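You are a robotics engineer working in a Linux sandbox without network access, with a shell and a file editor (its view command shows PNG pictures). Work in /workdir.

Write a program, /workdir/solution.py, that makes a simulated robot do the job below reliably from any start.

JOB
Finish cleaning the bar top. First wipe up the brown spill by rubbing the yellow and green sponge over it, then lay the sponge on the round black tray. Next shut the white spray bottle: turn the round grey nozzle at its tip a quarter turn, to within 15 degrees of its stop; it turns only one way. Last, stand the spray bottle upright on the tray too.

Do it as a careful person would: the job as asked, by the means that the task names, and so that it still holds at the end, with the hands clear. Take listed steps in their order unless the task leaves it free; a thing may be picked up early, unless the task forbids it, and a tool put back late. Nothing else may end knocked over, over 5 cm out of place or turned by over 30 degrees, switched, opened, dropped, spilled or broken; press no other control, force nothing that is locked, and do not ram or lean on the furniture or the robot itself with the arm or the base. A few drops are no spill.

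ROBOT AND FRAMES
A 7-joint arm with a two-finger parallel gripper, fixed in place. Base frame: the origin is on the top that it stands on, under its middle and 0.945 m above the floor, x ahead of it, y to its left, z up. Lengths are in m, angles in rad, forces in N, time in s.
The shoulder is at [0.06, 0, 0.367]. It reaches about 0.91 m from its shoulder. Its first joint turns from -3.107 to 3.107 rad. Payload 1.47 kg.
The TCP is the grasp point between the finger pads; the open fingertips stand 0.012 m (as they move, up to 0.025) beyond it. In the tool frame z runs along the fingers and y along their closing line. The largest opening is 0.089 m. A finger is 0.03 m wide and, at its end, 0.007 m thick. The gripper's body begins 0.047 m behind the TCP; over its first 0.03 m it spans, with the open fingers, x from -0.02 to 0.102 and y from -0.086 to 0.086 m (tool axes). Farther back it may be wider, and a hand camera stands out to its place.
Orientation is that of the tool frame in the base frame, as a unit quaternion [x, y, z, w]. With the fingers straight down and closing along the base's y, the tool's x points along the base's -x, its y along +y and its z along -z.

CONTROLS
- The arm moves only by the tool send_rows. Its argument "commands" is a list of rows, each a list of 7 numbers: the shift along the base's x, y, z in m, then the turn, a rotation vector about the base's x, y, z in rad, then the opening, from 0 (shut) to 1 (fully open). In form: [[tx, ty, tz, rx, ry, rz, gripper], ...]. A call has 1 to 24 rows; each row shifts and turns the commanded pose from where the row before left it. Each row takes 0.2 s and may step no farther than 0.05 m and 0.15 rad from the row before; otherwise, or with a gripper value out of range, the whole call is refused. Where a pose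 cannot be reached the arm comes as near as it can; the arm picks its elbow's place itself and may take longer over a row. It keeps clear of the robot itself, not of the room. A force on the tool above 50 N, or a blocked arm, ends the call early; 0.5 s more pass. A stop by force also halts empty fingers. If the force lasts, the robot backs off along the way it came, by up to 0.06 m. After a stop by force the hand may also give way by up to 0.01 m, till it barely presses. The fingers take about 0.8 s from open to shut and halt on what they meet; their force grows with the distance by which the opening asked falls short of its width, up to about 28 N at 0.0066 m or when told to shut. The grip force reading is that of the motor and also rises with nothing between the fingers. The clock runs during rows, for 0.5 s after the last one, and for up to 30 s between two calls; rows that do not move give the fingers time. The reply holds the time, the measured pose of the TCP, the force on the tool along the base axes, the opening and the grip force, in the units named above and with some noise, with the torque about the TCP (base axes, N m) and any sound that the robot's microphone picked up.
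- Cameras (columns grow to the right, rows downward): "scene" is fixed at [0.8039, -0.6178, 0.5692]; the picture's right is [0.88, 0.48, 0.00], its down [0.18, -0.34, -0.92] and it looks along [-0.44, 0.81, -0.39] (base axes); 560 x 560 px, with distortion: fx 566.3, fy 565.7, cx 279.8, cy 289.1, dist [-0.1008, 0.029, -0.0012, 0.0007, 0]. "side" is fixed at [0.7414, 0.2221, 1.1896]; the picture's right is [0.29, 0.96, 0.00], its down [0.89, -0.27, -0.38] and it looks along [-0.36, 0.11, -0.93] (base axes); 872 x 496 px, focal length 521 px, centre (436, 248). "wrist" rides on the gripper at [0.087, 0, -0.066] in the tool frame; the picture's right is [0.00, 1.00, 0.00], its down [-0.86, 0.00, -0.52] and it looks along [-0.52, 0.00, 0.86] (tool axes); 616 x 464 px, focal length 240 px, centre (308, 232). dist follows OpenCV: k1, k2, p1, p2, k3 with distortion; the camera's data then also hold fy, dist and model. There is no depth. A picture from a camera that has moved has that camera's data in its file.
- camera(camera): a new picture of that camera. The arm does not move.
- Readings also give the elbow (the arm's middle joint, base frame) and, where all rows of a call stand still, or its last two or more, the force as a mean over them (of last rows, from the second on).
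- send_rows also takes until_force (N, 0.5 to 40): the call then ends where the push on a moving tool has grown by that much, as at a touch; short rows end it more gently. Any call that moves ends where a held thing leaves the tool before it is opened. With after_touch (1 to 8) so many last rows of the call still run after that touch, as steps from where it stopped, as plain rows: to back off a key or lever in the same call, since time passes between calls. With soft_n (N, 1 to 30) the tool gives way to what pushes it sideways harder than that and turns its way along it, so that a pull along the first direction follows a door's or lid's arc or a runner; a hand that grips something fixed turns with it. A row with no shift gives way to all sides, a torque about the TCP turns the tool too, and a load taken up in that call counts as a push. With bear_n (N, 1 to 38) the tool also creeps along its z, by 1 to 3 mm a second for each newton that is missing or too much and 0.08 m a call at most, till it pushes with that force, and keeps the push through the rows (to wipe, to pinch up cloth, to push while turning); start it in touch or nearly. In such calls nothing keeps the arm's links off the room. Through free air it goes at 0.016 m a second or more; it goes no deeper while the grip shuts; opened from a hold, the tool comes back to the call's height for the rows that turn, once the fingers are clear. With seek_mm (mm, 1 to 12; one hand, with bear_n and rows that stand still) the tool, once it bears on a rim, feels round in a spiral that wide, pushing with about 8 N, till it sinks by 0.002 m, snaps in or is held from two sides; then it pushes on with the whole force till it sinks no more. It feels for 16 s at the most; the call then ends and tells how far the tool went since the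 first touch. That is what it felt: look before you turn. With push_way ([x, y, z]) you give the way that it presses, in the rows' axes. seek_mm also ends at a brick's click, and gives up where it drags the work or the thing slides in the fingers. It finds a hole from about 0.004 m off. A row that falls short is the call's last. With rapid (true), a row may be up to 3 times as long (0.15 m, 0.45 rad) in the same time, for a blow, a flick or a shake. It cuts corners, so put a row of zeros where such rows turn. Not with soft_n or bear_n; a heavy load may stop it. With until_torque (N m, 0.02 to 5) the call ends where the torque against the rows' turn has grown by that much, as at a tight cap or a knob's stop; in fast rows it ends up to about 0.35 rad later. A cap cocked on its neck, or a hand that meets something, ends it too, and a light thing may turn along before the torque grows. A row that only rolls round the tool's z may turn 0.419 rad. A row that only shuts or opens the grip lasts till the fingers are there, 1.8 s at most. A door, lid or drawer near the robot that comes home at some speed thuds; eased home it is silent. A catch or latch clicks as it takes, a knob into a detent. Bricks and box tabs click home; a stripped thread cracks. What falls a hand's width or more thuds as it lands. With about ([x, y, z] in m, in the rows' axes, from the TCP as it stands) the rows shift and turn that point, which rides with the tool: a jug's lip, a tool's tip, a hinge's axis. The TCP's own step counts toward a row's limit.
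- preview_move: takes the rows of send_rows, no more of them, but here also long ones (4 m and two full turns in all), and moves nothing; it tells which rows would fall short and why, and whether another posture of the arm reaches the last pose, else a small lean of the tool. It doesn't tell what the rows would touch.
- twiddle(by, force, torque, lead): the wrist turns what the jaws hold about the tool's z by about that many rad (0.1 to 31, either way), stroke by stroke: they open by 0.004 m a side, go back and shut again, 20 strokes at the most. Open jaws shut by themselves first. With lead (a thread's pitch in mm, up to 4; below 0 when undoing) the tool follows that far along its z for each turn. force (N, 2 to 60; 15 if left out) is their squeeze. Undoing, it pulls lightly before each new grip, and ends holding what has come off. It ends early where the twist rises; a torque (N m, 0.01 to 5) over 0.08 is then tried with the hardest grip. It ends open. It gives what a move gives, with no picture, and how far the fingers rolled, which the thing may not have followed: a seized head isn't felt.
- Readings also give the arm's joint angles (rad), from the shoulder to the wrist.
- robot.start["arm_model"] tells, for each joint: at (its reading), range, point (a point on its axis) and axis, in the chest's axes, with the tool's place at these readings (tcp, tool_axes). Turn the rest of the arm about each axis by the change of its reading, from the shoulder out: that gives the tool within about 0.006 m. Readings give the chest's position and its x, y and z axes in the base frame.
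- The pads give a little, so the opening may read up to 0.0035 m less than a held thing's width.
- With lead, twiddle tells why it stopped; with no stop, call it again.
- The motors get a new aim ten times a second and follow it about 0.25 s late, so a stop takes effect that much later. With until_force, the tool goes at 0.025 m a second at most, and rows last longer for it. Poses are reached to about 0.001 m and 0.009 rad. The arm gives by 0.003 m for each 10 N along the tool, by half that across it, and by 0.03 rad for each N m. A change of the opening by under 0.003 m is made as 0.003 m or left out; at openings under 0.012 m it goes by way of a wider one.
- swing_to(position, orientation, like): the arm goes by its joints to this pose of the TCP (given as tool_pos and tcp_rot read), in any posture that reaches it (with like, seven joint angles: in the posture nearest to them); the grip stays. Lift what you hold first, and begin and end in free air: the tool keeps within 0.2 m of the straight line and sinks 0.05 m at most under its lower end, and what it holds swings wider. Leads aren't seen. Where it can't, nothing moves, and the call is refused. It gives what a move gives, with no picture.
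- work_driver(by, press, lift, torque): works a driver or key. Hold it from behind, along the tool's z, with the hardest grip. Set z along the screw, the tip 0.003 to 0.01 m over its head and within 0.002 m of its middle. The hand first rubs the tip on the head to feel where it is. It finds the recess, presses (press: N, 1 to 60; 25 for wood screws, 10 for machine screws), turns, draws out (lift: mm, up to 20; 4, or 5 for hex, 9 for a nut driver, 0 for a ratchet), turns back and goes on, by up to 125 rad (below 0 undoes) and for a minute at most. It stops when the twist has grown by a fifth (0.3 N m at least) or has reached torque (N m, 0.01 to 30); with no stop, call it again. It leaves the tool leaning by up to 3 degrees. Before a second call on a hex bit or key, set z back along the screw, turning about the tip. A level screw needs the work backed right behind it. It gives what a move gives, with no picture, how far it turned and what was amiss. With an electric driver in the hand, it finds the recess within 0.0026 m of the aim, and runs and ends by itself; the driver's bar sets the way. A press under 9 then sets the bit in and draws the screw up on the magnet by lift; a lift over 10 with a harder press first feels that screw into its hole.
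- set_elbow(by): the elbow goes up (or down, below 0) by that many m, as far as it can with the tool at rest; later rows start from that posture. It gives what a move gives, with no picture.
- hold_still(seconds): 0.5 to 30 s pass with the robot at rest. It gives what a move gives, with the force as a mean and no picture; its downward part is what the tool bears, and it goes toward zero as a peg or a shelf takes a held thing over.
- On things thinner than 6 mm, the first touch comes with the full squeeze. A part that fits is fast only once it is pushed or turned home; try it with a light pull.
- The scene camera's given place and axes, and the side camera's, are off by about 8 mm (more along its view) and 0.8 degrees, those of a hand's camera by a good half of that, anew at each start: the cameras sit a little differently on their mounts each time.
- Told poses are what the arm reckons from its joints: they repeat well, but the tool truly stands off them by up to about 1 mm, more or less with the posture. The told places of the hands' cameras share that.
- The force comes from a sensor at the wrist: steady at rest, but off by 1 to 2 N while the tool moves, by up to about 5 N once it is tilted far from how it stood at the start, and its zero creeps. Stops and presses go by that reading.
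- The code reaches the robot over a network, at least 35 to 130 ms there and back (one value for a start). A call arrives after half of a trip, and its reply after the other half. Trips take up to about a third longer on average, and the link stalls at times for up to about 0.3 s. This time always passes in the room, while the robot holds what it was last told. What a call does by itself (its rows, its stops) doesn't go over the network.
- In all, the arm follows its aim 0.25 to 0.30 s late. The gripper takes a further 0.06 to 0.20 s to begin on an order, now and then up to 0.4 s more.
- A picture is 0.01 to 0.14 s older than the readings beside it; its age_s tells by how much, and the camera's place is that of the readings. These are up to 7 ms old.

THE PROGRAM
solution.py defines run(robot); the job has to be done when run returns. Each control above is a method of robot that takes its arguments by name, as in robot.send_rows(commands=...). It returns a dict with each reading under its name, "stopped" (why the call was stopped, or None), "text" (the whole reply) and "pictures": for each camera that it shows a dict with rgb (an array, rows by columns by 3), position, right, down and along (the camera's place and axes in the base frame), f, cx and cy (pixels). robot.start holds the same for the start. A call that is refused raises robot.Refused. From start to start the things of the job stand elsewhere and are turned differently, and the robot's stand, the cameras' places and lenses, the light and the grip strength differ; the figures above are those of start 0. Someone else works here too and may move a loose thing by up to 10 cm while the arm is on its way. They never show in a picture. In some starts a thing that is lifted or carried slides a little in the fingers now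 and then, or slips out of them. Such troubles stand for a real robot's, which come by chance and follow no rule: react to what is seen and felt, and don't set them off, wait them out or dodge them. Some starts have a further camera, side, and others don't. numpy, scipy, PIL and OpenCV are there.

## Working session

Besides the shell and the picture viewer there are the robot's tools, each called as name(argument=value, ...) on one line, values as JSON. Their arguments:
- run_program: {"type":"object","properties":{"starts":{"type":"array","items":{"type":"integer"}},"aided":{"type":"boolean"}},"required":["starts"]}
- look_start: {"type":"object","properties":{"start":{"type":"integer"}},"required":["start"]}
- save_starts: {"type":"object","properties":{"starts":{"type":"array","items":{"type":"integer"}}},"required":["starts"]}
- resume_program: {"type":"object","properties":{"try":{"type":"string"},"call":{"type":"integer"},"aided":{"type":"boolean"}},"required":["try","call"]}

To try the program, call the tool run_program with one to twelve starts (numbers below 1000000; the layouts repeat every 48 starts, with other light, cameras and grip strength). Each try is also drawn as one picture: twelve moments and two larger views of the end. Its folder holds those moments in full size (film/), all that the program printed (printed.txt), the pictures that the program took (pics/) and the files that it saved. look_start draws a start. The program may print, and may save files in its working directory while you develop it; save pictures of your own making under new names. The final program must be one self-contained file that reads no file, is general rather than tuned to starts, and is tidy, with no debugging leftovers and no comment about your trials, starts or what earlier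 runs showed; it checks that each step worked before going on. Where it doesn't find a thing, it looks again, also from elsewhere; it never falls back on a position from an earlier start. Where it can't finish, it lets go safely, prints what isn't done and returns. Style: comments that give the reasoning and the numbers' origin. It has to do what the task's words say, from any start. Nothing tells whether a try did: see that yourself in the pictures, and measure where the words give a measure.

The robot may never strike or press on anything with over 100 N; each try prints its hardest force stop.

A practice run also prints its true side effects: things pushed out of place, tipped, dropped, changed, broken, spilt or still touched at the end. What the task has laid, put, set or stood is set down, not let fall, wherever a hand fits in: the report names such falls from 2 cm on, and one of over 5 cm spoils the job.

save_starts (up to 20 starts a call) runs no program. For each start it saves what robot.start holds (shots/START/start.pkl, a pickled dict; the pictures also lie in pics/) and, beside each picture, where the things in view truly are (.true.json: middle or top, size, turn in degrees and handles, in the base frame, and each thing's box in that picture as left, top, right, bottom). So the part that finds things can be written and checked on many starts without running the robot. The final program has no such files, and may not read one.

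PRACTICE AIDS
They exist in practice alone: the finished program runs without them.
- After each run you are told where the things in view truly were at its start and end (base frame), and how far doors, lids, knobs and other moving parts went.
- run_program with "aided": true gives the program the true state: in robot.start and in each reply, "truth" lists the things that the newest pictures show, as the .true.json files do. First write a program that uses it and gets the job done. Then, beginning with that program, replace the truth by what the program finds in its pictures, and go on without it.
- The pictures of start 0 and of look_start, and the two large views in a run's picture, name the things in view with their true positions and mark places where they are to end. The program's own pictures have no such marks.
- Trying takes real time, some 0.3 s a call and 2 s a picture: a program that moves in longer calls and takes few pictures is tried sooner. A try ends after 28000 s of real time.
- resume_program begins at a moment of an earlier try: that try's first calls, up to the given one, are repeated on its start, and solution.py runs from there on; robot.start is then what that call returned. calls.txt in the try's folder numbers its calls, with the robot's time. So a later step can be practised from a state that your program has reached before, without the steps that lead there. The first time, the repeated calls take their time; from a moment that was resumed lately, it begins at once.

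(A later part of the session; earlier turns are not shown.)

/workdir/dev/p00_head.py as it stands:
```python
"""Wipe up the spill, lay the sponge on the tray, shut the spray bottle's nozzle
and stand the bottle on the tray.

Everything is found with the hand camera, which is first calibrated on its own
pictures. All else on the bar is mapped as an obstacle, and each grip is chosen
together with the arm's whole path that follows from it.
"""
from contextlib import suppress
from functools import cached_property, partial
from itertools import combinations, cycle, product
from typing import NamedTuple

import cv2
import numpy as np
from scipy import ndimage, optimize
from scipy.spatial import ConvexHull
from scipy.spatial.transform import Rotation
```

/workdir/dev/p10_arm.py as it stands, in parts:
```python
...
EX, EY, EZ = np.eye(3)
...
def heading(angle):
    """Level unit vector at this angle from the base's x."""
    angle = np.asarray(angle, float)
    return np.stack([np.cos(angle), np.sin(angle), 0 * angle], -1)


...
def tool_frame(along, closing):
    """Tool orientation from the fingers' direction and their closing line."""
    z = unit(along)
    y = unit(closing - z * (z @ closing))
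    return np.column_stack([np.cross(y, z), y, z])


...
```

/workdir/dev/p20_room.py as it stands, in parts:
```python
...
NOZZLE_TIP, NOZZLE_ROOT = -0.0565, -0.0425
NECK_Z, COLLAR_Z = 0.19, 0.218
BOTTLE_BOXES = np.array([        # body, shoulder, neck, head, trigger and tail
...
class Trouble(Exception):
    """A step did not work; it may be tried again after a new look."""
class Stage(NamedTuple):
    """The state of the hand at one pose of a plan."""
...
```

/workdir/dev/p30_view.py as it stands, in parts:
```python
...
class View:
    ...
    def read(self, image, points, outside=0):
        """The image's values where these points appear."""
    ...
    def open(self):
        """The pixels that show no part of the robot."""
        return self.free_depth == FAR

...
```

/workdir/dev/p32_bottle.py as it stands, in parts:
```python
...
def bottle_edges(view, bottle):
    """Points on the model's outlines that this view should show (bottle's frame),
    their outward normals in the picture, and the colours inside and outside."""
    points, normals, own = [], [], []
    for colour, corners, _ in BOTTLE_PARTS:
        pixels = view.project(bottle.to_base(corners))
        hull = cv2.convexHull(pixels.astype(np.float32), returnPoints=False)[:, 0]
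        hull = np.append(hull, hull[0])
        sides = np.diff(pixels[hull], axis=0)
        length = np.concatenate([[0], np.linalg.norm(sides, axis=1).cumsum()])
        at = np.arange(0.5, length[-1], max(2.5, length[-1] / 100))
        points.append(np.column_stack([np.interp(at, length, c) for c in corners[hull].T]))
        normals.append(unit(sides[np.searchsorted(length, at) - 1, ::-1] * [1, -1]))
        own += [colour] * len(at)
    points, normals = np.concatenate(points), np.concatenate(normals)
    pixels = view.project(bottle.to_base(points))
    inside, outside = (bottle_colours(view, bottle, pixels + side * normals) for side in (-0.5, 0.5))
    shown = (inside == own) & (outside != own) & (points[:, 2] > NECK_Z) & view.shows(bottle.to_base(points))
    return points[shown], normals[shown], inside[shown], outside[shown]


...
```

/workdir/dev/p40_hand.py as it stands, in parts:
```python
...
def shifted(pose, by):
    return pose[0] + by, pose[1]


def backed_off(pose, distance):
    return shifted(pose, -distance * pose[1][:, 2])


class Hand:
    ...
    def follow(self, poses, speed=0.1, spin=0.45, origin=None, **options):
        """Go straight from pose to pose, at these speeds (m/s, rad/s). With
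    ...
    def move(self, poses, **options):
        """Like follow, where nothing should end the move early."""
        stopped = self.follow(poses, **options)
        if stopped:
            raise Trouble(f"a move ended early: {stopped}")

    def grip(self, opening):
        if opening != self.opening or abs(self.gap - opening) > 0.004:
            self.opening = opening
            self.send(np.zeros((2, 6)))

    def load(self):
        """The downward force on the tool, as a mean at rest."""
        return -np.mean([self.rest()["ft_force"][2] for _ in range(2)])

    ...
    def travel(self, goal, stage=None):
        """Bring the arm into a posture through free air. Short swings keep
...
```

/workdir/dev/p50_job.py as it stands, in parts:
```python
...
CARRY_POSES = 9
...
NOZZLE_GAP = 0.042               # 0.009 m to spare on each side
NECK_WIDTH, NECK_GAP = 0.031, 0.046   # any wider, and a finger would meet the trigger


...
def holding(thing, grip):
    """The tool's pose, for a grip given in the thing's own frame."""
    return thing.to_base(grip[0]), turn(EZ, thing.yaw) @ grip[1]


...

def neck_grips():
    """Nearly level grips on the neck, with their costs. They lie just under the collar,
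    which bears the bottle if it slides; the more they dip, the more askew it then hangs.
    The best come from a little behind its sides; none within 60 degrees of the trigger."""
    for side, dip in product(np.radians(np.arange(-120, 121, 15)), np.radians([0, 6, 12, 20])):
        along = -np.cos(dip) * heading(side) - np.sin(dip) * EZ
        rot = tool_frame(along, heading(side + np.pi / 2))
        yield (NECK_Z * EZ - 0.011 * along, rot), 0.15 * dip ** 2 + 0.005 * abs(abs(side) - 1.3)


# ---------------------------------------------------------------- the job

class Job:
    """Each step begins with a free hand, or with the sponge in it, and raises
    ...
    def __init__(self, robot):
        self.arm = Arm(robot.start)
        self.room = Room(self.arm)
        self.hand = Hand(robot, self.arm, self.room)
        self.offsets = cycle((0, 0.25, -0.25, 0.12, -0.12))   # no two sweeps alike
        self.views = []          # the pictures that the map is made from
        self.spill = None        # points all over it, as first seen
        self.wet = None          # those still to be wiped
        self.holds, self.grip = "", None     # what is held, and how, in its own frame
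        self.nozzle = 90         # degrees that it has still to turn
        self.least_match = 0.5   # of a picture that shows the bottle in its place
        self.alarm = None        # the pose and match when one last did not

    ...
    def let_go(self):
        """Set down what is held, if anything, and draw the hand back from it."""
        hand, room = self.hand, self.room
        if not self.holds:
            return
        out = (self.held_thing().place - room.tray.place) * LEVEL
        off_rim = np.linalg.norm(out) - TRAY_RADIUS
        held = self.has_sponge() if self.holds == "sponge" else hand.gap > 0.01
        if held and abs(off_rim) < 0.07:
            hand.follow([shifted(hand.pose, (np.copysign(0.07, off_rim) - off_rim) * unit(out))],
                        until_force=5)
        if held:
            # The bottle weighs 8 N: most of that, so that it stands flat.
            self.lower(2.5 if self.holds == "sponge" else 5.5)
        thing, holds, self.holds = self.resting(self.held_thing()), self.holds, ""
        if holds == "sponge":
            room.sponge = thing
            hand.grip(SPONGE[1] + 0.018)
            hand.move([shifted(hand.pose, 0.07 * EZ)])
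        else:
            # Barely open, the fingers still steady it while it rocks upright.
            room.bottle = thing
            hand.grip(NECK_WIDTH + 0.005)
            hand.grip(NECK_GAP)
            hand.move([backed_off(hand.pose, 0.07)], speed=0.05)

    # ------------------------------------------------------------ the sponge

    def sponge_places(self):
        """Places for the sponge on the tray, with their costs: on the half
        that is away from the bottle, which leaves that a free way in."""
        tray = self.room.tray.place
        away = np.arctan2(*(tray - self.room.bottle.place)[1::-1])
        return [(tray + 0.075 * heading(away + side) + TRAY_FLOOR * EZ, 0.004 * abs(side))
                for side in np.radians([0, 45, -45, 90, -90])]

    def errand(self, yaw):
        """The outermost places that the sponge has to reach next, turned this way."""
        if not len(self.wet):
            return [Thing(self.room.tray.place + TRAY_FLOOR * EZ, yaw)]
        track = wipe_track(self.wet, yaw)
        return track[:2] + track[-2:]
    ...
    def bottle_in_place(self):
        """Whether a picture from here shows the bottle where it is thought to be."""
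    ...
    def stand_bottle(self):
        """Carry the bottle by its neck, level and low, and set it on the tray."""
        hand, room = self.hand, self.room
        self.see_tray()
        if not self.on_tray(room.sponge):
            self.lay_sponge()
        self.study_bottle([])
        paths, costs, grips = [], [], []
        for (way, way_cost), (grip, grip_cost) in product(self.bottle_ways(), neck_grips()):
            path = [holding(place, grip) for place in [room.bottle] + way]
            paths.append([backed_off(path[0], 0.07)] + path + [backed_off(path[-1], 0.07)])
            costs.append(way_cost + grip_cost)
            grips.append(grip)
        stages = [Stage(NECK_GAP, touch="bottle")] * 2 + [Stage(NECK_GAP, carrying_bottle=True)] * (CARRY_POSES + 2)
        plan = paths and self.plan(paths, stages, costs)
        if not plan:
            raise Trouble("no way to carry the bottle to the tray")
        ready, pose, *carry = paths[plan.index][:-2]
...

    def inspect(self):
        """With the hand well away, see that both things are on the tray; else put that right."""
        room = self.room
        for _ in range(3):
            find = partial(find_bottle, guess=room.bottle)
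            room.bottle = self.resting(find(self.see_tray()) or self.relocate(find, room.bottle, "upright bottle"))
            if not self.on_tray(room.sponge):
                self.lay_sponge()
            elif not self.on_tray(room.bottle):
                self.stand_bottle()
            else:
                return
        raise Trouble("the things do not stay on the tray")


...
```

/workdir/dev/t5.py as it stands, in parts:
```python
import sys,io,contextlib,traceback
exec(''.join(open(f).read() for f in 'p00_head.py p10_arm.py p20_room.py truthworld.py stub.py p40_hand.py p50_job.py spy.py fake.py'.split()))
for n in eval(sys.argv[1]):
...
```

```bash
cd /workdir/dev; python - <<'E'
s=open('p50_job.py').read()
s=s.replace('''NECK_WIDTH, NECK_GAP = 0.031, 0.046   # any wider, and a finger would meet the trigger
''','''# Where they hold the neck, the fingers' backs are level with the trigger's tip and
# would hook it if opened. So they come and go this much lower, and that much wider
# as the shoulder asks: it widens from 0.031 m by 1 mm for each mm down.
NECK_DUCK, NECK_GAP = 0.014, 0.058
''')
a=s.index('def neck_grips');b=s.index('# ---------------------------------------------------------------- the job')
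s=s[:a]+'''def neck_grips():
    """Nearly level grips on the neck, with their costs. Should the bottle slide, it
    stays between the fingers up to its head. The more they dip, the more askew it
    hangs; and beyond 75 degrees from the tail, one of them comes near the trigger."""
    for side, dip in product(np.radians(np.arange(-120, 121, 15)), np.radians([0, 6, 12, 20])):
        along = -np.cos(dip) * heading(side) - np.sin(dip) * EZ
        rot = tool_frame(along, heading(side + np.pi / 2))
        by_trigger = max(0, abs(side) - np.radians(75))
        if by_trigger * dip < 0.2:
            yield (NECK_Z * EZ - 0.011 * along, rot), 0.15 * dip ** 2 + 0.025 * by_trigger ** 2


'''+s[b:]
a=s.index('        else:\n            # Barely open');b=s.index('    # ------------------------------------------------------------ the sponge')
s=s[:a]+'''        else:
            room.bottle = thing
            self.leave_neck(holding(thing, self.grip))

    def leave_neck(self, pose):
        """Open by steps while sinking between trigger and shoulder, then withdraw.
        Barely open, the fingers still steady the bottle as it rocks upright."""
        hand = self.hand
        hand.grip(0.039)
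        hand.follow([shifted(pose, -0.005 * EZ)], speed=0.03)
        hand.grip(NECK_GAP)
        for duck in (NECK_DUCK, NECK_DUCK + 0.004):
            low = shifted(pose, -duck * EZ)
            hand.follow([low, backed_off(low, 0.03)], speed=0.025)
            if hand.load() - self.unloaded < 1.5:
                break
            hand.follow([low], speed=0.025)       # it has caught: try a little lower
        hand.move([backed_off(low, 0.07)], speed=0.05)

'''+s[b:]
s=s.replace('''        self.nozzle = 90 ''','''        self.unloaded = 0.0      # what the hand reads without the bottle
        self.nozzle = 90 ''')
a=s.index('            path = [holding(place, grip) for place in [room.bottle] + way]');b=s.index('    def inspect')
s=s[:a]+'''            *carry, last = [holding(place, grip) for place in way]
            first, last = (shifted(pose, -NECK_DUCK * EZ) for pose in (holding(room.bottle, grip), last))
            paths.append([backed_off(first, 0.07), first, *carry, last, backed_off(last, 0.07)])
            costs.append(way_cost + grip_cost)
            grips.append(grip)
        stages = ([Stage(NECK_GAP, touch="bottle")] * 2 + [Stage(NECK_WIDTH, carrying_bottle=True)] * CARRY_POSES
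                  + [Stage(NECK_GAP, carrying_bottle=True)] * 2)
        plan = paths and self.plan(paths, stages, costs)
        if not plan:
            raise Trouble("no way to carry the bottle to the tray")
        ready, low, *carry = paths[plan.index][:-2]
        hand.grip(NECK_GAP)
        hand.travel(plan.posture)
        hand.move([ready])
        if not self.bottle_in_place():
            raise Trouble("the bottle has been moved")
        self.unloaded = hand.load()
        if not hand.follow([low], speed=0.04):
            # Shut 0.005 m low, the pads ride up the shoulder as they take the weight.
            hand.grip(NECK_GAP - 0.012)
            hand.follow([shifted(low, (NECK_DUCK - 0.005) * EZ)], speed=0.03)
            hand.grip(0)
        if not -0.004 < hand.gap - NECK_WIDTH < 0.009:
            hand.grip(NECK_GAP)
            hand.move([low, ready], speed=0.04)
            raise Trouble("the fingers missed the bottle's neck")
        self.holds, self.grip = "bottle", grips[plan.index]
        for way in (carry[:1], carry[1:]):
            hand.move(way, speed=0.06, spin=0.3)
            if hand.load() - self.unloaded < 4:
                raise Trouble("the bottle's weight is not on the hand")
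        self.let_go()

'''+s[b:]
open('p50_job.py','w').write(s)
s=open('p20_room.py').read()
s=s.replace("NECK_Z, COLLAR_Z = 0.19, 0.218","NECK_Z, NECK_WIDTH, COLLAR_Z = 0.193, 0.031, 0.218")
open('p20_room.py','w').write(s)
E
grep -n NECK_Z p3*.py; sed -i 's/(points\[:, 2\] > NECK_Z)/(points[:, 2] > 0.19)/' p32_bottle.py; grep -h 'turn_nozzle<.*send_rows' ../runs/010_start10[05]/spy.txt | cut -c1-200;  grep -h 'find_\|spill_rem\|plan ' ../runs/010_start105/spy.txt | cut -c1-120 | grep -v look_from | head -50
```

```text
p32_bottle.py:62:    shown = (inside == own) & (outside != own) & (points[:, 2] > NECK_Z) & view.shows(bottle.to_base(points))
99 turn_nozzle<<genexpr><shut_nozzle send_rows t 148.9 [0.4855, -0.6065, 0.2589] F [0.0, 0.4, -1.2] M [-0.04, -0.18, -0.05] gap 0.0424 0.1   
102 turn_nozzle<<genexpr><shut_nozzle send_rows t 152.1 [0.5323, -0.6224, 0.2583] F [-0.4, 0.3, -1.0] M [-0.04, -0.14, -0.01] gap 0.0424 0.1   
105 turn_nozzle<<genexpr><shut_nozzle send_rows t 154.0 [0.533, -0.6231, 0.2582] F [-0.3, 0.5, -1.0] M [-0.04, -0.14, -0.05] gap 0.0424 0.1   
106 turn_nozzle<<genexpr><shut_nozzle send_rows t 155.4 [0.5328, -0.6232, 0.2581] F [-1.0, 0.5, -0.8] M [0.03, -0.05, -0.08] gap 0.0239 27.0   
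107 turn_nozzle<<genexpr><shut_nozzle send_rows t 160.7 [0.5328, -0.6232, 0.2583] F [-0.2, 0.2, -0.8] M [-0.1, -0.24, -0.05] gap 0.0239 28.0   
108 turn_nozzle<<genexpr><shut_nozzle send_rows t 162.9 [0.5328, -0.623, 0.2583] F [-0.3, 0.7, -0.5] M [0.13, -0.17, -0.11] gap 0.0239 27.9   
109 turn_nozzle<<genexpr><shut_nozzle send_rows t 164.3 [0.5325, -0.6232, 0.258] F [-0.4, 0.6, -0.8] M [-0.02, -0.12, -0.06] gap 0.042 0.0   
110 turn_nozzle<<genexpr><shut_nozzle send_rows t 166.1 [0.4842, -0.6077, 0.2576] F [-0.5, 0.8, -1.1] M [-0.02, -0.15, -0.08] gap 0.042 0.0   
106 turn_nozzle<<genexpr><shut_nozzle send_rows t 176.9 [0.5506, -0.5907, 0.3154] F [0.1, -0.7, 0.0] M [0.09, 0.04, 0.04] gap 0.0416 0.0   
109 turn_nozzle<<genexpr><shut_nozzle send_rows t 180.2 [0.5762, -0.5979, 0.2723] F [0.2, -0.6, 0.0] M [0.07, 0.06, 0.03] gap 0.0416 0.2   
112 turn_nozzle<<genexpr><shut_nozzle send_rows t 182.3 [0.5758, -0.598, 0.2719] F [0.1, -0.5, 0.0] M [0.07, 0.05, 0.02] gap 0.0416 0.1   
113 turn_nozzle<<genexpr><shut_nozzle send_rows t 183.7 [0.5759, -0.5982, 0.2723] F [0.7, -1.3, 0.6] M [0.09, 0.04, 0.01] gap 0.0236 19.9   
114 turn_nozzle<<genexpr><shut_nozzle send_rows t 187.7 [0.569, -0.5961, 0.2634] F [0.7, -1.3, 1.8] M [-0.1, 0.02, 0.05] gap 0.0236 19.4   
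115 turn_nozzle<<genexpr><shut_nozzle send_rows t 189.2 [0.5689, -0.5958, 0.2626] F [0.2, -1.0, -0.2] M [-0.01, 0.02, 0.1] gap 0.042 0.1   
116 turn_nozzle<<genexpr><shut_nozzle send_rows t 191.0 [0.5232, -0.5802, 0.2758] F [0.1, -1.1, -0.2] M [-0.01, 0.01, 0.1] gap 0.042 0.0   
125 turn_nozzle<<genexpr><shut_nozzle send_rows t 203.2 [0.55, -0.5902, 0.3152] F [-0.1, -0.9, -0.1] M [0.12, 0.01, 0.06] gap 0.042 0.1   
128 turn_nozzle<<genexpr><shut_nozzle send_rows t 206.5 [0.5745, -0.5988, 0.2734] F [-0.2, -0.9, 0.1] M [0.12, 0.0, 0.06] gap 0.042 0.1   
131 turn_nozzle<<genexpr><shut_nozzle send_rows t 208.5 [0.5752, -0.598, 0.2713] F [0.2, -0.6, -0.4] M [0.09, 0.02, 0.02] gap 0.042 0.1   
132 turn_nozzle<<genexpr><shut_nozzle send_rows t 210.2 [0.5753, -0.5981, 0.2714] F [0.9, -1.0, 0.5] M [0.07, 0.03, 0.01] gap 0.0236 20.3   
133 turn_nozzle<<genexpr><shut_nozzle send_rows t 214.0 [0.5674, -0.5956, 0.2632] F [0.3, -2.5, 1.2] M [-0.19, 0.02, 0.06] gap 0.0236 19.6   
134 turn_nozzle<<genexpr><shut_nozzle send_rows t 215.5 [0.568, -0.595, 0.2621] F [0.1, -1.2, -0.3] M [0.0, 0.0, 0.11] gap 0.0416 0.1   
135 turn_nozzle<<genexpr><shut_nozzle send_rows t 217.3 [0.5225, -0.5795, 0.2749] F [0.2, -1.1, -0.1] M [-0.01, 0.02, 0.11] gap 0.0416 0.1   
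    find_tray (array([ 0.566, -0.14 ,  0.   ]), 0.0, 'flat')
    find_bottle (array([ 0.602, -0.542,  0.   ]), 72.6, 'flat')
    find_sponge (array([ 0.182, -0.067,  0.   ]), 100.5, 'flat')
    find_spill (918, array([ 0.322, -0.347,  0.   ]))
    find_bottle (array([ 0.602, -0.542,  0.   ]), 71.8, 'flat')
    find_sponge (array([ 0.182, -0.066,  0.   ]), 100.9, 'flat')
    plan plan_pickup 170 None 0.2s
    plan plan_pickup 170 None 0.3s
    plan plan_pickup 170 None 0.3s
    plan plan_pickup 170 (86, 0.034, array([ 0.356,  0.288, -1.209,  2.711,  0.634,  0.941, -0.062])) 1.8s
    plan plan_pickup 170 (86, 0.055, array([ 0.174,  0.32 , -1.057,  2.627,  0.616,  0.967, -0.062])) 2.3s
    plan press_and_draw 120 (119, 0.028, array([ 1.236, -1.441, -1.898,  2.407, -0.91 ,  1.868, -2.182])) 0.3s
    find_sponge (array([ 0.181, -0.068,  0.   ]), 102.9, 'flat')
    find_sponge (array([ 0.231, -0.166,  0.   ]), 103.4, 'flat')
    plan plan_pickup 170 (83, 0.055, array([ 0.51 , -1.237, -1.677,  2.74 , -1.262,  1.274, -1.808])) 2.5s
    find_sponge (array([ 0.23 , -0.164,  0.   ]), 100.2, 'flat')
    plan carry_sponge 17 (8, 0.055, array([ 0.541, -1.183, -1.784,  2.745, -1.325,  1.166, -1.749])) 0.0s
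    plan look_past_sponge 6 (0, 0.055, array([ 1.229, -1.286, -1.892,  1.843, -1.114,  1.293, -1.977])) 0.0s
    plan look_past_sponge 6 (0, 0.055, array([ 0.998, -1.216, -1.84 ,  1.819, -1.061,  1.393, -2.218])) 0.0s
    spill_remains (0, np.float64(0.9989106753812637))
    plan carry_sponge 25 (0, 0.036, array([ 1.318, -1.271, -1.864,  1.62 , -1.038,  1.396, -2.091])) 0.0s
    find_tray (array([ 0.566, -0.14 ,  0.   ]), 0.0, 'flat')
    find_sponge (array([ 0.559, -0.065,  0.004]), 99.8, 'flat')
    find_bottle (array([ 0.601, -0.543,  0.   ]), 72.6, 'flat')
    find_bottle (array([ 0.602, -0.543,  0.   ]), 72.2, 'flat')
    plan turn_nozzle 70 None 0.0s
    plan turn_nozzle 100 (3, 0.055, array([ 1.674, -1.062, -2.083,  1.044, -0.696,  0.948, -1.932])) 0.0s
    find_bottle (array([ 0.6  , -0.543,  0.   ]), 74.4, 'flat')
    find_bottle (array([ 0.601, -0.543,  0.   ]), 71.8, 'flat')
    plan turn_nozzle 100 (3, 0.055, array([ 1.676, -1.048, -2.104,  1.055, -0.674,  0.936, -1.932])) 0.1s
    find_bottle (array([ 0.6  , -0.543,  0.   ]), 74.5, 'flat')
    find_bottle (array([ 0.601, -0.543,  0.   ]), 72.0, 'flat')
    find_tray (array([ 0.566, -0.14 ,  0.   ]), 0.0, 'flat')
    find_sponge (array([ 0.56 , -0.067,  0.004]), 100.2, 'flat')
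    find_bottle (array([ 0.6  , -0.543,  0.   ]), 73.3, 'flat')
    find_bottle (array([ 0.601, -0.543,  0.   ]), 71.8, 'flat')
    plan stand_bottle 1904 (121, 0.055, array([ 1.472, -1.414, -2.203,  1.913, -0.506, -0.901, -0.81 ])) 9.6s
    find_tray (array([ 0.566, -0.14 ,  0.   ]), 0.0, 'flat')
    find_sponge (array([ 0.559, -0.066,  0.004]), 100.1, 'flat')
    find_bottle (array([ 0.572, -0.2  ,  0.004]), 111.2, 'flat')
```

```bash
cd /workdir/dev && ls && cat build.sh && wc -l p*.py && cat p50_job.py
```

```text
E.npy
R0.npy
R1.npy
aided.sh
b.png
build.sh
c.png
c1.py
c10.py
c11.py
c12.py
c13.py
c14.py
c15.py
c16.py
c17.py
c18.py
c19.py
c2.py
c20.py
c21.py
c22.py
c23.py
c24.py
c25.py
c3.py
c4.py
c5.py
c6.py
c7.py
c8.py
c9.py
carve.npz
carve.py
common.py
e1.py
e2.py
e3.py
e4.py
explib.py
expplan.py
fake.py
kin0.py
log.pkl
o.png
o0.txt
o1.txt
off.pkl
ortho.py
p00_head.py
p10_arm.py
p20_room.py
p30_view.py
p31_find.py
p32_bottle.py
p33_map.py
p40_hand.py
p50_job.py
p50_old.py
pv.py
rect.py
scene0.png
scene1.png
scene2.png
scene3.png
sheet.py
showc.py
side0.png
side1.png
spy.py
stub.py
t1.py
t2.py
t3.py
t4.py
t5.py
t6.py
t7.py
t8.py
truthworld.py
v.png
cd /workdir/dev
python - "$@" <<'P'
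import sys
parts=[open(f).read().strip('\n') for f in 'p00_head.py p10_arm.py p20_room.py p30_view.py p31_find.py p32_bottle.py p33_map.py p40_hand.py p50_job.py'.split()+sys.argv[1:]]
open('../solution.py','w').write('\n\n\n'.join(parts)+'\n')
P
python -m py_compile ../solution.py; wc -l ../solution.py
    18 p00_head.py
   180 p10_arm.py
   226 p20_room.py
   253 p30_view.py
   133 p31_find.py
   174 p32_bottle.py
    70 p33_map.py
   127 p40_hand.py
   726 p50_job.py
   564 p50_old.py
    26 pv.py
  2497 total
# ---------------------------------------------------------------- grips and ways

CAMERA_PLACE = np.array([0.087, 0, -0.066])
# Things are best seen 12 degrees above the picture's middle, clear of the fingers.
SIGHT_LINE = np.array([-0.33, 0, 0.944])
CARRY = TRAY_RIM + 0.018         # loads ride just above the tray's rim
CARRY_POSES = 9
SPONGE_TURNS = np.radians(np.arange(-200, 201, 25))   # by which it may turn on its way
SPONGE_GRIP = 0.039              # squashes the 0.06 m sponge with about 7 N
SPONGE_BALLS = np.array([(x, y, 0.016, 0.018) for x in (-.03, 0, .03) for y in (-.015, .015)])
PRESS_GAP = 0.025                # both fingertips fit on the sponge
NOZZLE_GAP = 0.042               # 0.009 m to spare on each side
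# Where they hold the neck, the fingers' backs are level with the trigger's tip and
# would hook it if opened. So they come and go this much lower, and that much wider
# as the shoulder asks: it widens from 0.031 m by 1 mm for each mm down.
NECK_DUCK, NECK_GAP = 0.014, 0.058


def camera_poses(target, distances, elevations, azimuths):
    """Tool poses that aim the camera at a point, and the azimuth of each."""
    poses, sides = [], []
    for distance, elevation, azimuth in product(distances, np.radians(elevations), azimuths):
        out = np.cos(elevation) * heading(azimuth) + np.sin(elevation) * EZ
        level = tool_frame(-out, heading(azimuth + np.pi / 2))
        for roll in np.radians(np.arange(0, 360, 60)):
            rot = level @ turn(EZ, roll) @ tool_frame(SIGHT_LINE, EY).T
            poses.append((target + distance * out - rot @ CAMERA_PLACE, rot))
            sides.append(azimuth)
    return poses, np.array(sides)


def sameness(sides, taken):
    """A cost for looking again from within 70 degrees of a side already taken."""
    return sum(0.04 * np.maximum(0, 1.2 - abs(wrap(sides - side))) for side in taken)


def holding(thing, grip):
    """The tool's pose, for a grip given in the thing's own frame."""
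    return thing.to_base(grip[0]), turn(EZ, thing.yaw) @ grip[1]


def carry_places(start, goal, bow=0.0):
    """A level way from above one place to above another, bowed to one side."""
    way = (goal.place - start.place) * LEVEL
    aside = bow * np.cross(EZ, way) / (np.linalg.norm(way) + 0.01)
    return [Thing(start.place * LEVEL + CARRY * EZ + share * way + np.sin(np.pi * share) * aside,
                  start.yaw + share * (goal.yaw - start.yaw))
            for share in np.linspace(0, 1, CARRY_POSES)]


def lowest_corner(rot, gap):
    """From the TCP to the middle between the fingertips' lowest corners."""
    side = -np.sign(np.round(rot[2, 0], 6)) * FINGER_WIDTH / 2
    return rot @ np.array([side, 0, fingertip(gap)])


def sponge_grips():
    """Grips across the sponge's width, leaning up to 30 degrees along it, with their
    costs. The tips stay 0.009 m above its underside: it squashes 0.005 m in wiping."""
    for lean, flip in product(np.radians([0, 15, -15, 30, -30]), (1, -1)):
        rot = tool_frame(np.sin(lean) * EX - np.cos(lean) * EZ, flip * EY)
        pads = -(fingertip(SPONGE_GRIP) - 0.011) * rot[:, 2]
        height = 0.009 - lowest_corner(rot, SPONGE_GRIP)[2]
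        yield (pads * LEVEL + height * EZ, rot), 0.012 * abs(lean)


def wipe_track(spill, yaw):
    """Zigzag of sponge places over the spill's points. It moves broadside on,
    in lanes a third of its length apart, and its middle reaches the spill's ends."""
    frame = Thing(spill.mean(0), yaw)
    own = frame.to_own(spill)
    low, high = own.min(0), own.max(0)
    middle = (low + high) / 2
    half = max((high[0] - low[0]) / 2 - 0.024, 0.004)
    stroke = max((high[1] - low[1]) / 2, 0.025)
    lanes = np.linspace(-half, half, int(np.ceil(2 * half / 0.032)) + 1)
    return [Thing(frame.to_base(middle + [lane, end * (-1) ** k * stroke, 0]), yaw)
            for k, lane in enumerate(lanes) for end in (-1, 1)]


def nozzle_grip(slant, roll, flip):
    """Pads on the nozzle's sides, in the bottle's frame. Slant 0 comes from the
    front, 90 degrees square to the axis; the whole is rolled about the axis. The
    fingers' leading corner stays 0.003 m short of the head."""
    along = np.cos(slant) * EX - np.sin(slant) * EZ
    across = np.sin(slant) * EX + np.cos(slant) * EZ
    past_axis = 0.009 * np.cos(2 * slant) if slant else FINGER_WIDTH / 2
    corner = np.array([NOZZLE_ROOT - 0.003, 0, past_axis])
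    tcp = corner - FINGER_WIDTH / 2 * across - fingertip(2 * NOZZLE_RADIUS) * along
    return NOZZLE_Z * EZ + turn(EX, roll) @ tcp, turn(EX, roll) @ tool_frame(along, flip * EY)


def neck_grips():
    """Nearly level grips on the neck, with their costs. Should the bottle slide, it
    stays between the fingers up to its head. The more they dip, the more askew it
    hangs; and beyond 75 degrees from the tail, one of them comes near the trigger."""
    for side, dip in product(np.radians(np.arange(-120, 121, 15)), np.radians([0, 6, 12, 20])):
        along = -np.cos(dip) * heading(side) - np.sin(dip) * EZ
        rot = tool_frame(along, heading(side + np.pi / 2))
        by_trigger = max(0, abs(side) - np.radians(75))
        if by_trigger * dip < 0.2:
            yield (NECK_Z * EZ - 0.011 * along, rot), 0.15 * dip ** 2 + 0.025 * by_trigger ** 2


# ---------------------------------------------------------------- the job

class Job:
    """Each step begins with a free hand, or with the sponge in it, and raises
    Trouble where its own checks fail."""

    TRIES = 5

    def __init__(self, robot):
        self.arm = Arm(robot.start)
        self.room = Room(self.arm)
        self.hand = Hand(robot, self.arm, self.room)
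        self.offsets = cycle((0, 0.25, -0.25, 0.12, -0.12))   # no two sweeps alike
        self.views = []          # the pictures that the map is made from
        self.spill = None        # points all over it, as first seen
        self.wet = None          # those still to be wiped
        self.holds, self.grip = "", None     # what is held, and how, in its own frame
        self.unloaded = 0.0      # what the hand reads without the bottle
        self.nozzle = 90         # degrees that it has still to turn
        self.least_match = 0.5   # of a picture that shows the bottle in its place
        self.alarm = None        # the pose and match when one last did not

    def attempt(self, step):
        """Run a step. After trouble: let go, look at things anew, and try again."""
        for again in range(self.TRIES):
            try:
                if again and self.room.clutter is not None:
                    self.map_room()
                step()
                return True
            except Trouble as trouble:
                print(f"{step.__name__}: {trouble}")
                with suppress(Trouble):
                    self.let_go()
        return False

    def plan(self, paths, stages, costs=0.0, from_here=False):
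        now = self.hand.posture
        return self.room.plan(paths, stages, now, np.array(costs), now if from_here else None)

    # ------------------------------------------------------------ looking

    def look_from(self, poses, costs):
        """Take a picture from the best of these poses; gives it and the index."""
        plan = self.plan([[pose] for pose in poses], [Stage(self.hand.gap)], costs)
        if plan is None:
            raise Trouble("no place to look from")
        self.hand.travel(plan.posture)
        return self.hand.picture(), plan.index

    def overview(self, place, count=2):
        """Pictures of a place's surroundings from high up, from different sides."""
        azimuths = (np.arange(8) + self.room.random.random()) * np.pi / 4
        poses, sides = camera_poses(place * LEVEL + 0.12 * EZ, (0.4, 0.5), (50, 70), azimuths)
        views, taken = [], []
        for _ in range(count):
            view, index = self.look_from(poses, sameness(sides, taken))
            views.append(view)
            taken.append(sides[index])
        return views

    def sweep(self):
        """Pictures of all that lies within reach, from about 0.65 m up: out along
        an inner arc and back along an outer one. The hand is rolled and leant
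        differently for each, which the camera's calibration needs."""
        hand, offset = self.hand, next(self.offsets)
        if self.room.clutter is None and hand.pose[0][2] < 0.52:
            hand.move([shifted(hand.pose, (0.52 - hand.pose[0][2]) * EZ)], speed=0.15)
        way = 1 if hand.posture[0] > 0 else -1
        inner = [(way * (turned + offset), -0.55, 0, 1.9, -0.3 * roll, 1.7, roll) for turned, roll
                 in zip((1.0, 0.5, 0, -0.5, -1.0), way * np.array([-1.5, 0, 1.5, 0, -1.5]))]
        outer = [(way * (turned + offset), 0.35, 0, 1.05, -0.25 * roll, 1.5, roll) for turned, roll
                 in zip((-0.95, -0.5, 0, 0.5, 0.95), way * np.array([0, -1.0, 0, 1.0, 0]))]
        views = []
        for posture in inner + outer:
            hand.travel(np.array(posture, float))
            views.append(hand.picture())
        return views

    def survey(self):
        """Calibrate the camera, find the four things and map the rest."""
        room = self.room
        self.hand.grip(MAX_GAP)
        self.views = views = self.sweep()
        if not self.hand.mount.calibrate(views):
            raise Trouble("the camera could not be calibrated")
        room.tray = find_tray(views) or room.tray
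        room.bottle = find_bottle(views) or room.bottle
        room.sponge = find_sponge(views, room.tray) or room.sponge
        if self.spill is None:
            self.spill = self.wet = find_spill(views)
        things = dict(tray=room.tray, bottle=room.bottle, sponge=room.sponge, spill=self.spill)
        missing = [name for name, thing in things.items() if thing is None]
        if missing:
            raise Trouble("not found: " + ", ".join(missing))
        self.map_room()

    def map_room(self):
        """Look round the two things that are to be gripped, and map the clutter."""
        room = self.room
        by_bottle = self.overview(room.bottle.place)
        room.bottle = find_bottle(by_bottle, room.bottle) or room.bottle
        by_sponge = self.overview(room.sponge.place)
        room.sponge = find_sponge(by_sponge, room.tray) or room.sponge
        self.views = self.views[:10] + by_bottle + by_sponge
        room.clutter = map_clutter(self.views, room, self.spill)

    def relocate(self, find, last, name):
        """Look for a thing round its last place, then everywhere."""
        for look in (lambda: self.overview(last.place), lambda: self.overview(last.place, 3), self.sweep):
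            thing = find(look())
            if thing is not None:
                return thing
        raise Trouble(f"the {name} is not to be seen")

    def see_sponge(self, views=None):
        """Update the sponge, by default from where the hand is; tells whether
        that shows it lying as thought, as nearly as a grip needs."""
        room, before = self.room, self.room.sponge
        find = partial(find_sponge, tray=room.tray)
        seen = find(views or [self.hand.picture()])
        if seen is None:
            room.sponge = self.relocate(find, before, "sponge")
            return False
        turned = wrap(seen.yaw - before.yaw, np.pi)
        room.sponge = seen._replace(yaw=before.yaw + turned)
        return (level_distance(seen.place, before.place) < 0.012 and abs(turned) < 0.2
                and sponge_size(seen.rest)[2] == sponge_size(before.rest)[2])

    def see_tray(self):
        """Update the tray, and the sponge on it, from above; gives the pictures."""
        room = self.room
        views = self.overview(room.tray.place)
        room.tray = find_tray(views, room.tray) or self.relocate(find_tray, room.tray, "tray")
        self.see_sponge(views)
        return views

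    def on_tray(self, thing):
        """Whether the sponge or the bottle, 0.11 m long at most, is within the rim."""
        return (level_distance(thing.place, self.room.tray.place) < TRAY_RADIUS - 0.065
                and thing.rest in ("flat", "flipped"))

    # ------------------------------------------------------------ holding and letting go

    def held_thing(self):
        """Where the held thing is now, going by the grip."""
        pos, rot = self.hand.pose
        own = rot @ self.grip[1].T
        return Thing(pos - own @ self.grip[0], np.arctan2(own[1, 0], own[0, 0]))

    def resting(self, thing):
        """The thing as it would rest on the bar or the tray below it."""
        inside = level_distance(thing.place, self.room.tray.place) < TRAY_RADIUS
        return thing._replace(place=thing.place * LEVEL + inside * TRAY_FLOOR * EZ)

    def lower(self, touch):
        """Lower the held thing till what is under it bears on it with this force.
        It may have slid in the fingers, so the whole way is felt for."""
        hand, here = self.hand, self.held_thing()
        lowest = shifted(hand.pose, self.resting(here).place - here.place - 0.005 * EZ)
        hanging = hand.load()
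        for _ in range(3):
            # The reading is noisy in motion, so a stop is confirmed at rest.
            stopped = hand.follow([lowest], speed=0.012, until_force=touch)
            if not stopped or hanging - hand.load() > 0.4 * touch:
                return

    def let_go(self):
        """Set down what is held, if anything, and draw the hand back from it."""
        hand, room = self.hand, self.room
        if not self.holds:
            return
        out = (self.held_thing().place - room.tray.place) * LEVEL
        off_rim = np.linalg.norm(out) - TRAY_RADIUS
        held = self.has_sponge() if self.holds == "sponge" else hand.gap > 0.01
        if held and abs(off_rim) < 0.07:
            hand.follow([shifted(hand.pose, (np.copysign(0.07, off_rim) - off_rim) * unit(out))],
< truncated lines 383-544 >
...f.see_sponge():
            pressed = shifted(paths[plan.index][1], room.sponge.place - before.place)
            hand.move([shifted(pressed, 0.017 * EZ)])
            hand.follow([shifted(pressed, -0.004 * EZ)], speed=0.02, until_force=3)
            hand.follow([shifted(hand.pose, stroke)], speed=0.05, bear_n=4, push_way=[0, 0, -1])
            hand.move([shifted(hand.pose, 0.05 * EZ)])
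            room.sponge = room.sponge._replace(place=room.sponge.place + stroke)
            self.see_sponge()
        return True

    def sponge_stage(self, touch=""):
        centres = (SPONGE_BALLS[:, :3] - self.grip[0]) @ self.grip[1]
        return Stage(SPONGE_GRIP, np.column_stack([centres, SPONGE_BALLS[:, 3]]), touch)

    def carry_sponge(self, errands, costs):
        """Carry the sponge low over the bar to above the start of the best
        of these errands (lists of places); gives that start."""
        hand, here, last = self.hand, self.held_thing(), CARRY_POSES - 1
        paths = [[holding(place, self.grip) for place in carry_places(here, errand[0]) + errand]
                 for errand in errands]
        stages = [self.sponge_stage("bar")] * len(paths[0])
        plan = self.plan(paths, stages, costs, from_here=True)
        if plan and plan.clearance > TIGHT:
            hand.move(paths[plan.index][:CARRY_POSES])
        else:
            # The arm needs another posture or a way round.
            plan = self.plan([path[last:] for path in paths], stages[last:], costs)
            if plan is None:
                raise Trouble("no way to carry the sponge")
            hand.travel(plan.posture, self.sponge_stage())
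        self.check_sponge()
        return errands[plan.index][0]

    def wipe(self):
        """Rub over the spill, there and back, till no brown is left."""
        hand = self.hand
        if not self.holds:
            self.take_sponge()
        for _ in range(3):
            yaw = self.held_thing().yaw
            start = self.carry_sponge([self.errand(yaw + turned) for turned in SPONGE_TURNS],
                                      0.003 * abs(SPONGE_TURNS))
            track = [holding(place, self.grip) for place in wipe_track(self.wet, start.yaw)]
            hand.move([shifted(track[0], 0.02 * EZ)])
            hand.follow([shifted(track[0], -0.004 * EZ)], speed=0.02, until_force=3)
            self.check_sponge()
            # 6 N keeps the whole underside on the bar and the fingertips off it.
            hand.follow(track[1:] + track[-2::-1], speed=0.06, origin=track[0],
                        bear_n=6, push_way=[0, 0, -1])
            self.check_sponge()
            hand.move([shifted(hand.pose, CARRY * EZ)], speed=0.06)
            left, share_seen = spill_remains(self.look_past_sponge(), self.spill)
            if len(left):
                self.wet = left
            elif share_seen > 0.85:
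                break
        else:
            print("After three rubbings the bar could not be seen to be quite clean.")
        self.wet = np.zeros((0, 3))

    def look_past_sponge(self):
        """Pictures of the spill's place with the sponge held low, from two places,
        since a lamp's glare can hide brown from one."""
        hand, middle, views = self.hand, self.spill.mean(0), []
        rot = hand.pose[1]
        sight = rot @ np.array([-0.18, 0, 0.984])    # 21 degrees above the picture's middle
        options = list(product((0.2, 0.25), (0.06, 0.03, 0)))
        for side in (-1, 1, 0):
            poses = [(middle + sight * height / sight[2] + side * aside * rot[:, 1] - rot @ CAMERA_PLACE, rot)
                     for height, aside in options]
            paths = [[between(hand.pose, pose, share) for share in (1 / 3, 2 / 3, 1)] for pose in poses]
            plan = len(views) < 2 and self.plan(paths, [self.sponge_stage()] * 3,
                                                [0.2 * (h - a) for h, a in options], from_here=True)
            if plan:
                hand.move([poses[plan.index]])
                self.check_sponge()
                views.append(hand.picture())
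        return views or [hand.picture()]

    def lay_sponge(self):
        hand, room = self.hand, self.room
        if not self.holds:
            self.take_sponge()
        for _ in range(3):
            yaw = self.held_thing().yaw
            options = list(product(self.sponge_places(), np.radians([0, 40, -40, 80, -80])))
            goal = self.carry_sponge([[Thing(place, yaw + turned)] for (place, _), turned in options],
                                     [cost + 0.003 * abs(turned) for (_, cost), turned in options])
            room.tray = find_tray([hand.picture()], room.tray) or room.tray
            if level_distance(goal.place, room.tray.place) < TRAY_FLAT - 0.055:
                break
        self.check_sponge()
        self.let_go()
        self.see_sponge()
        if not self.on_tray(room.sponge):
            raise Trouble("the sponge does not lie on the tray")

    # ------------------------------------------------------------ the bottle

    def study_bottle(self, taken):
        """Fix the bottle's pose from two close views, best a little ahead of its
        sides, where nozzle and trigger show; gives them. `taken` gathers their sides."""
        room, views = self.room, []
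        self.hand.grip(NOZZLE_GAP)
        for _ in range(7):
            bottle = room.bottle
            poses, sides = camera_poses(bottle.to_base([-0.025, 0, 0.24]), (0.19, 0.23), (30, 50),
                                        bottle.yaw + np.radians(np.arange(40, 321, 20)))
            off_best = abs(abs(wrap(sides - bottle.yaw)) - np.radians(105))
            view, index = self.look_from(poses, 0.006 * off_best + sameness(sides, taken))
            taken.append(sides[index])
            views.append(view)
            found = find_bottle(views, bottle)
            if found is None or min(bottle_match([v], as_seen(v, found)) for v in views) < 0.5:
                # It has been moved meanwhile, or one of the views is poor.
                found = find_bottle([view], bottle)
                views = [view] if found else []
            room.bottle = found or self.relocate(partial(find_bottle, guess=bottle), bottle, "bottle")
            if len(views) == 2:
                break
        else:
            raise Trouble("the bottle's pose is unclear")
        if self.alarm and level_distance(*(b.to_base([NOZZLE_TIP, 0, 0]) for b in (self.alarm[0], found))) < 0.003:
            # It had not moved: from there, its edges merely show less well.
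            self.least_match = self.alarm[1] - 0.05
        self.alarm = None
        return views

    def bottle_in_place(self):
        """Whether a picture from here shows the bottle where it is thought to be."""
        view, bottle = self.hand.picture(), self.room.bottle
        match = bottle_match([view], as_seen(view, bottle))
        if match < self.least_match:
            self.alarm = bottle, match
            self.room.bottle = find_bottle([view], bottle) or bottle
        return match >= self.least_match

    def read_nozzle(self):
        """Look at the bottle, and at the nozzle's labels once it has been turned.
        They read true to 5 degrees; the fingers' own roll is the better measure,
        unless two pairs of views show that the nozzle has not followed it."""
        taken = []
        views = self.study_bottle(taken)
        if self.nozzle == 90:
            return
        scores = 0.4 * np.exp(-((np.arange(91) - self.nozzle) / 10) ** 2)
        scores += nozzle_scores(views, self.room.bottle)
        if abs(scores.argmax() - self.nozzle) > 8:
            scores += nozzle_scores(self.study_bottle(taken), self.room.bottle)
        if abs(scores.argmax() - self.nozzle) > 8:
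            self.nozzle = scores.argmax()

    def shut_nozzle(self):
        """Turn the nozzle till its OFF label is on top."""
        for _ in range(8):
            self.read_nozzle()
            if self.nozzle < 6:
                return
            # Where the arm cannot swing through it all, it takes a second grip.
            if not any(self.turn_nozzle(np.radians(self.nozzle) / strokes) for strokes in (1, 2, 3)):
                raise Trouble("the nozzle is out of reach")
        raise Trouble("the nozzle does not follow the fingers")

    def turn_nozzle(self, angle):
        """One stroke, anticlockwise as seen from the front, which is the way from
        the OFF label to the top. False if the arm cannot make it."""
        hand, bottle, paths, costs = self.hand, self.room.bottle, [], []
        # The closing line never goes past upright, to keep off the trigger.
        firsts = np.linspace(angle - np.pi / 2, np.pi / 2, int((np.pi - angle) / 0.25) + 1)
        for slant, first, flip in product(np.radians([90, 68, 45, 22, 0]), firsts, (1, -1)):
            arc = [holding(bottle, nozzle_grip(slant, roll, flip)) for roll in np.linspace(first, first - angle, 9)]
            paths.append([backed_off(arc[0], 0.05)] + arc + [backed_off(arc[-1], 0.05)])
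            costs.append(0.008 * abs(np.sin(2 * slant)) + 0.004 * abs(first - angle / 2) + 0.003 * (flip < 0))
        plan = self.plan(paths, [Stage(NOZZLE_GAP, touch="bottle")] * 11, costs)
        if plan is None:
            return False
        ready, *arc, _ = paths[plan.index]
        hand.grip(NOZZLE_GAP)
        hand.travel(plan.posture)
        hand.move([ready])
        if not self.bottle_in_place():
            return True
        if not hand.follow([arc[0]], speed=0.04) and self.bottle_in_place():
            hand.follow([arc[0]])
            hand.grip(0)
            if abs(hand.gap - 2 * NOZZLE_RADIUS) < 0.004:
                # At the stop the twist would begin to tip the bottle.
                hand.follow(arc[1:], spin=0.3, origin=arc[0], until_torque=0.3)
                self.nozzle -= np.degrees(np.linalg.norm(pose_change(arc[0], hand.pose)[1]))
            hand.grip(NOZZLE_GAP)
        hand.move([backed_off(hand.pose, 0.05)], speed=0.05)
        return True

    def bottle_ways(self):
        """Ways for the bottle to places on the tray's level part, opposite the sponge,
        with their costs. A way is bowed where the straight one passes too near a thing."""
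        room, tray = self.room, self.room.tray.place + TRAY_FLOOR * EZ
        away = np.arctan2(*(tray - room.sponge.place)[1::-1])

        def tightness(way):
            """By how much each place falls short of 0.025 m of clearance."""
            centres = np.array([place.to_base(BOTTLE_BALLS[:, :3]) for place in way])
            free = np.min([room.clutter_distance(centres), room.sponge_distance(centres),
                           box_distance(centres, *PLATE)], 0)
            return np.maximum(0, 0.025 - (free - BOTTLE_BALLS[:, 3]).min(1))

        for (radius, side), turned in product(((0.06, 0), (0.08, 0.7), (0.08, -0.7), (0.09, 0)),
                                              np.radians([0, 40, -40, 80, -80, 120, -120])):
            goal = Thing(tray + radius * heading(away + side), room.bottle.yaw + turned)
            ways = [carry_places(room.bottle, goal, bow) + [goal] for bow in (0, 0.06, -0.06, 0.12, -0.12)]
            way = min(ways, key=lambda way: round(tightness(way)[1:].max(), 2))
            first, *later = tightness(way)
            if max(later) < max(0.02, first):
                yield way, (max(later) + 0.003 * abs(turned) + 0.03 * radius
                            + 0.03 * level_distance(goal.place, room.bottle.place))

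    def stand_bottle(self):
        """Carry the bottle by its neck, level and low, and set it on the tray."""
        hand, room = self.hand, self.room
        self.see_tray()
        if not self.on_tray(room.sponge):
            self.lay_sponge()
        self.study_bottle([])
        paths, costs, grips = [], [], []
        for (way, way_cost), (grip, grip_cost) in product(self.bottle_ways(), neck_grips()):
            *carry, last = [holding(place, grip) for place in way]
            first, last = (shifted(pose, -NECK_DUCK * EZ) for pose in (holding(room.bottle, grip), last))
            paths.append([backed_off(first, 0.07), first, *carry, last, backed_off(last, 0.07)])
            costs.append(way_cost + grip_cost)
            grips.append(grip)
        stages = ([Stage(NECK_GAP, touch="bottle")] * 2 + [Stage(NECK_WIDTH, carrying_bottle=True)] * CARRY_POSES
                  + [Stage(NECK_GAP, carrying_bottle=True)] * 2)
        plan = paths and self.plan(paths, stages, costs)
        if not plan:
            raise Trouble("no way to carry the bottle to the tray")
        ready, low, *carry = paths[plan.index][:-2]
        hand.grip(NECK_GAP)
        hand.travel(plan.posture)
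        hand.move([ready])
        if not self.bottle_in_place():
            raise Trouble("the bottle has been moved")
        self.unloaded = hand.load()
        if not hand.follow([low], speed=0.04):
            # Shut 0.005 m low, the pads ride up the shoulder as they take the weight.
            hand.grip(NECK_GAP - 0.012)
            hand.follow([shifted(low, (NECK_DUCK - 0.005) * EZ)], speed=0.03)
            hand.grip(0)
        if not -0.004 < hand.gap - NECK_WIDTH < 0.009:
            hand.grip(NECK_GAP)
            hand.move([low, ready], speed=0.04)
            raise Trouble("the fingers missed the bottle's neck")
        self.holds, self.grip = "bottle", grips[plan.index]
        for way in (carry[:1], carry[1:]):
            hand.move(way, speed=0.06, spin=0.3)
            if hand.load() - self.unloaded < 4:
                raise Trouble("the bottle's weight is not on the hand")
        self.let_go()

    def inspect(self):
        """With the hand well away, see that both things are on the tray; else put that right."""
        room = self.room
        for _ in range(3):
            find = partial(find_bottle, guess=room.bottle)
            room.bottle = self.resting(find(self.see_tray()) or self.relocate(find, room.bottle, "upright bottle"))
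            if not self.on_tray(room.sponge):
                self.lay_sponge()
            elif not self.on_tray(room.bottle):
                self.stand_bottle()
            else:
                return
        raise Trouble("the things do not stay on the tray")


def run(robot):
    job = Job(robot)
    steps = [(job.survey, "finding the things"), (job.wipe, "wiping up the spill"),
             (job.lay_sponge, "laying the sponge on the tray"), (job.shut_nozzle, "shutting the nozzle"),
             (job.stand_bottle, "standing the bottle on the tray"),
             (job.inspect, "making sure that sponge and bottle are on the tray")]
    for k, (step, _) in enumerate(steps):
        if not job.attempt(step):
            print("Not done:", "; ".join(name for _, name in steps[k:]))
            return
    print("The spill is wiped up, the nozzle is shut, and sponge and bottle are on the tray.")
```

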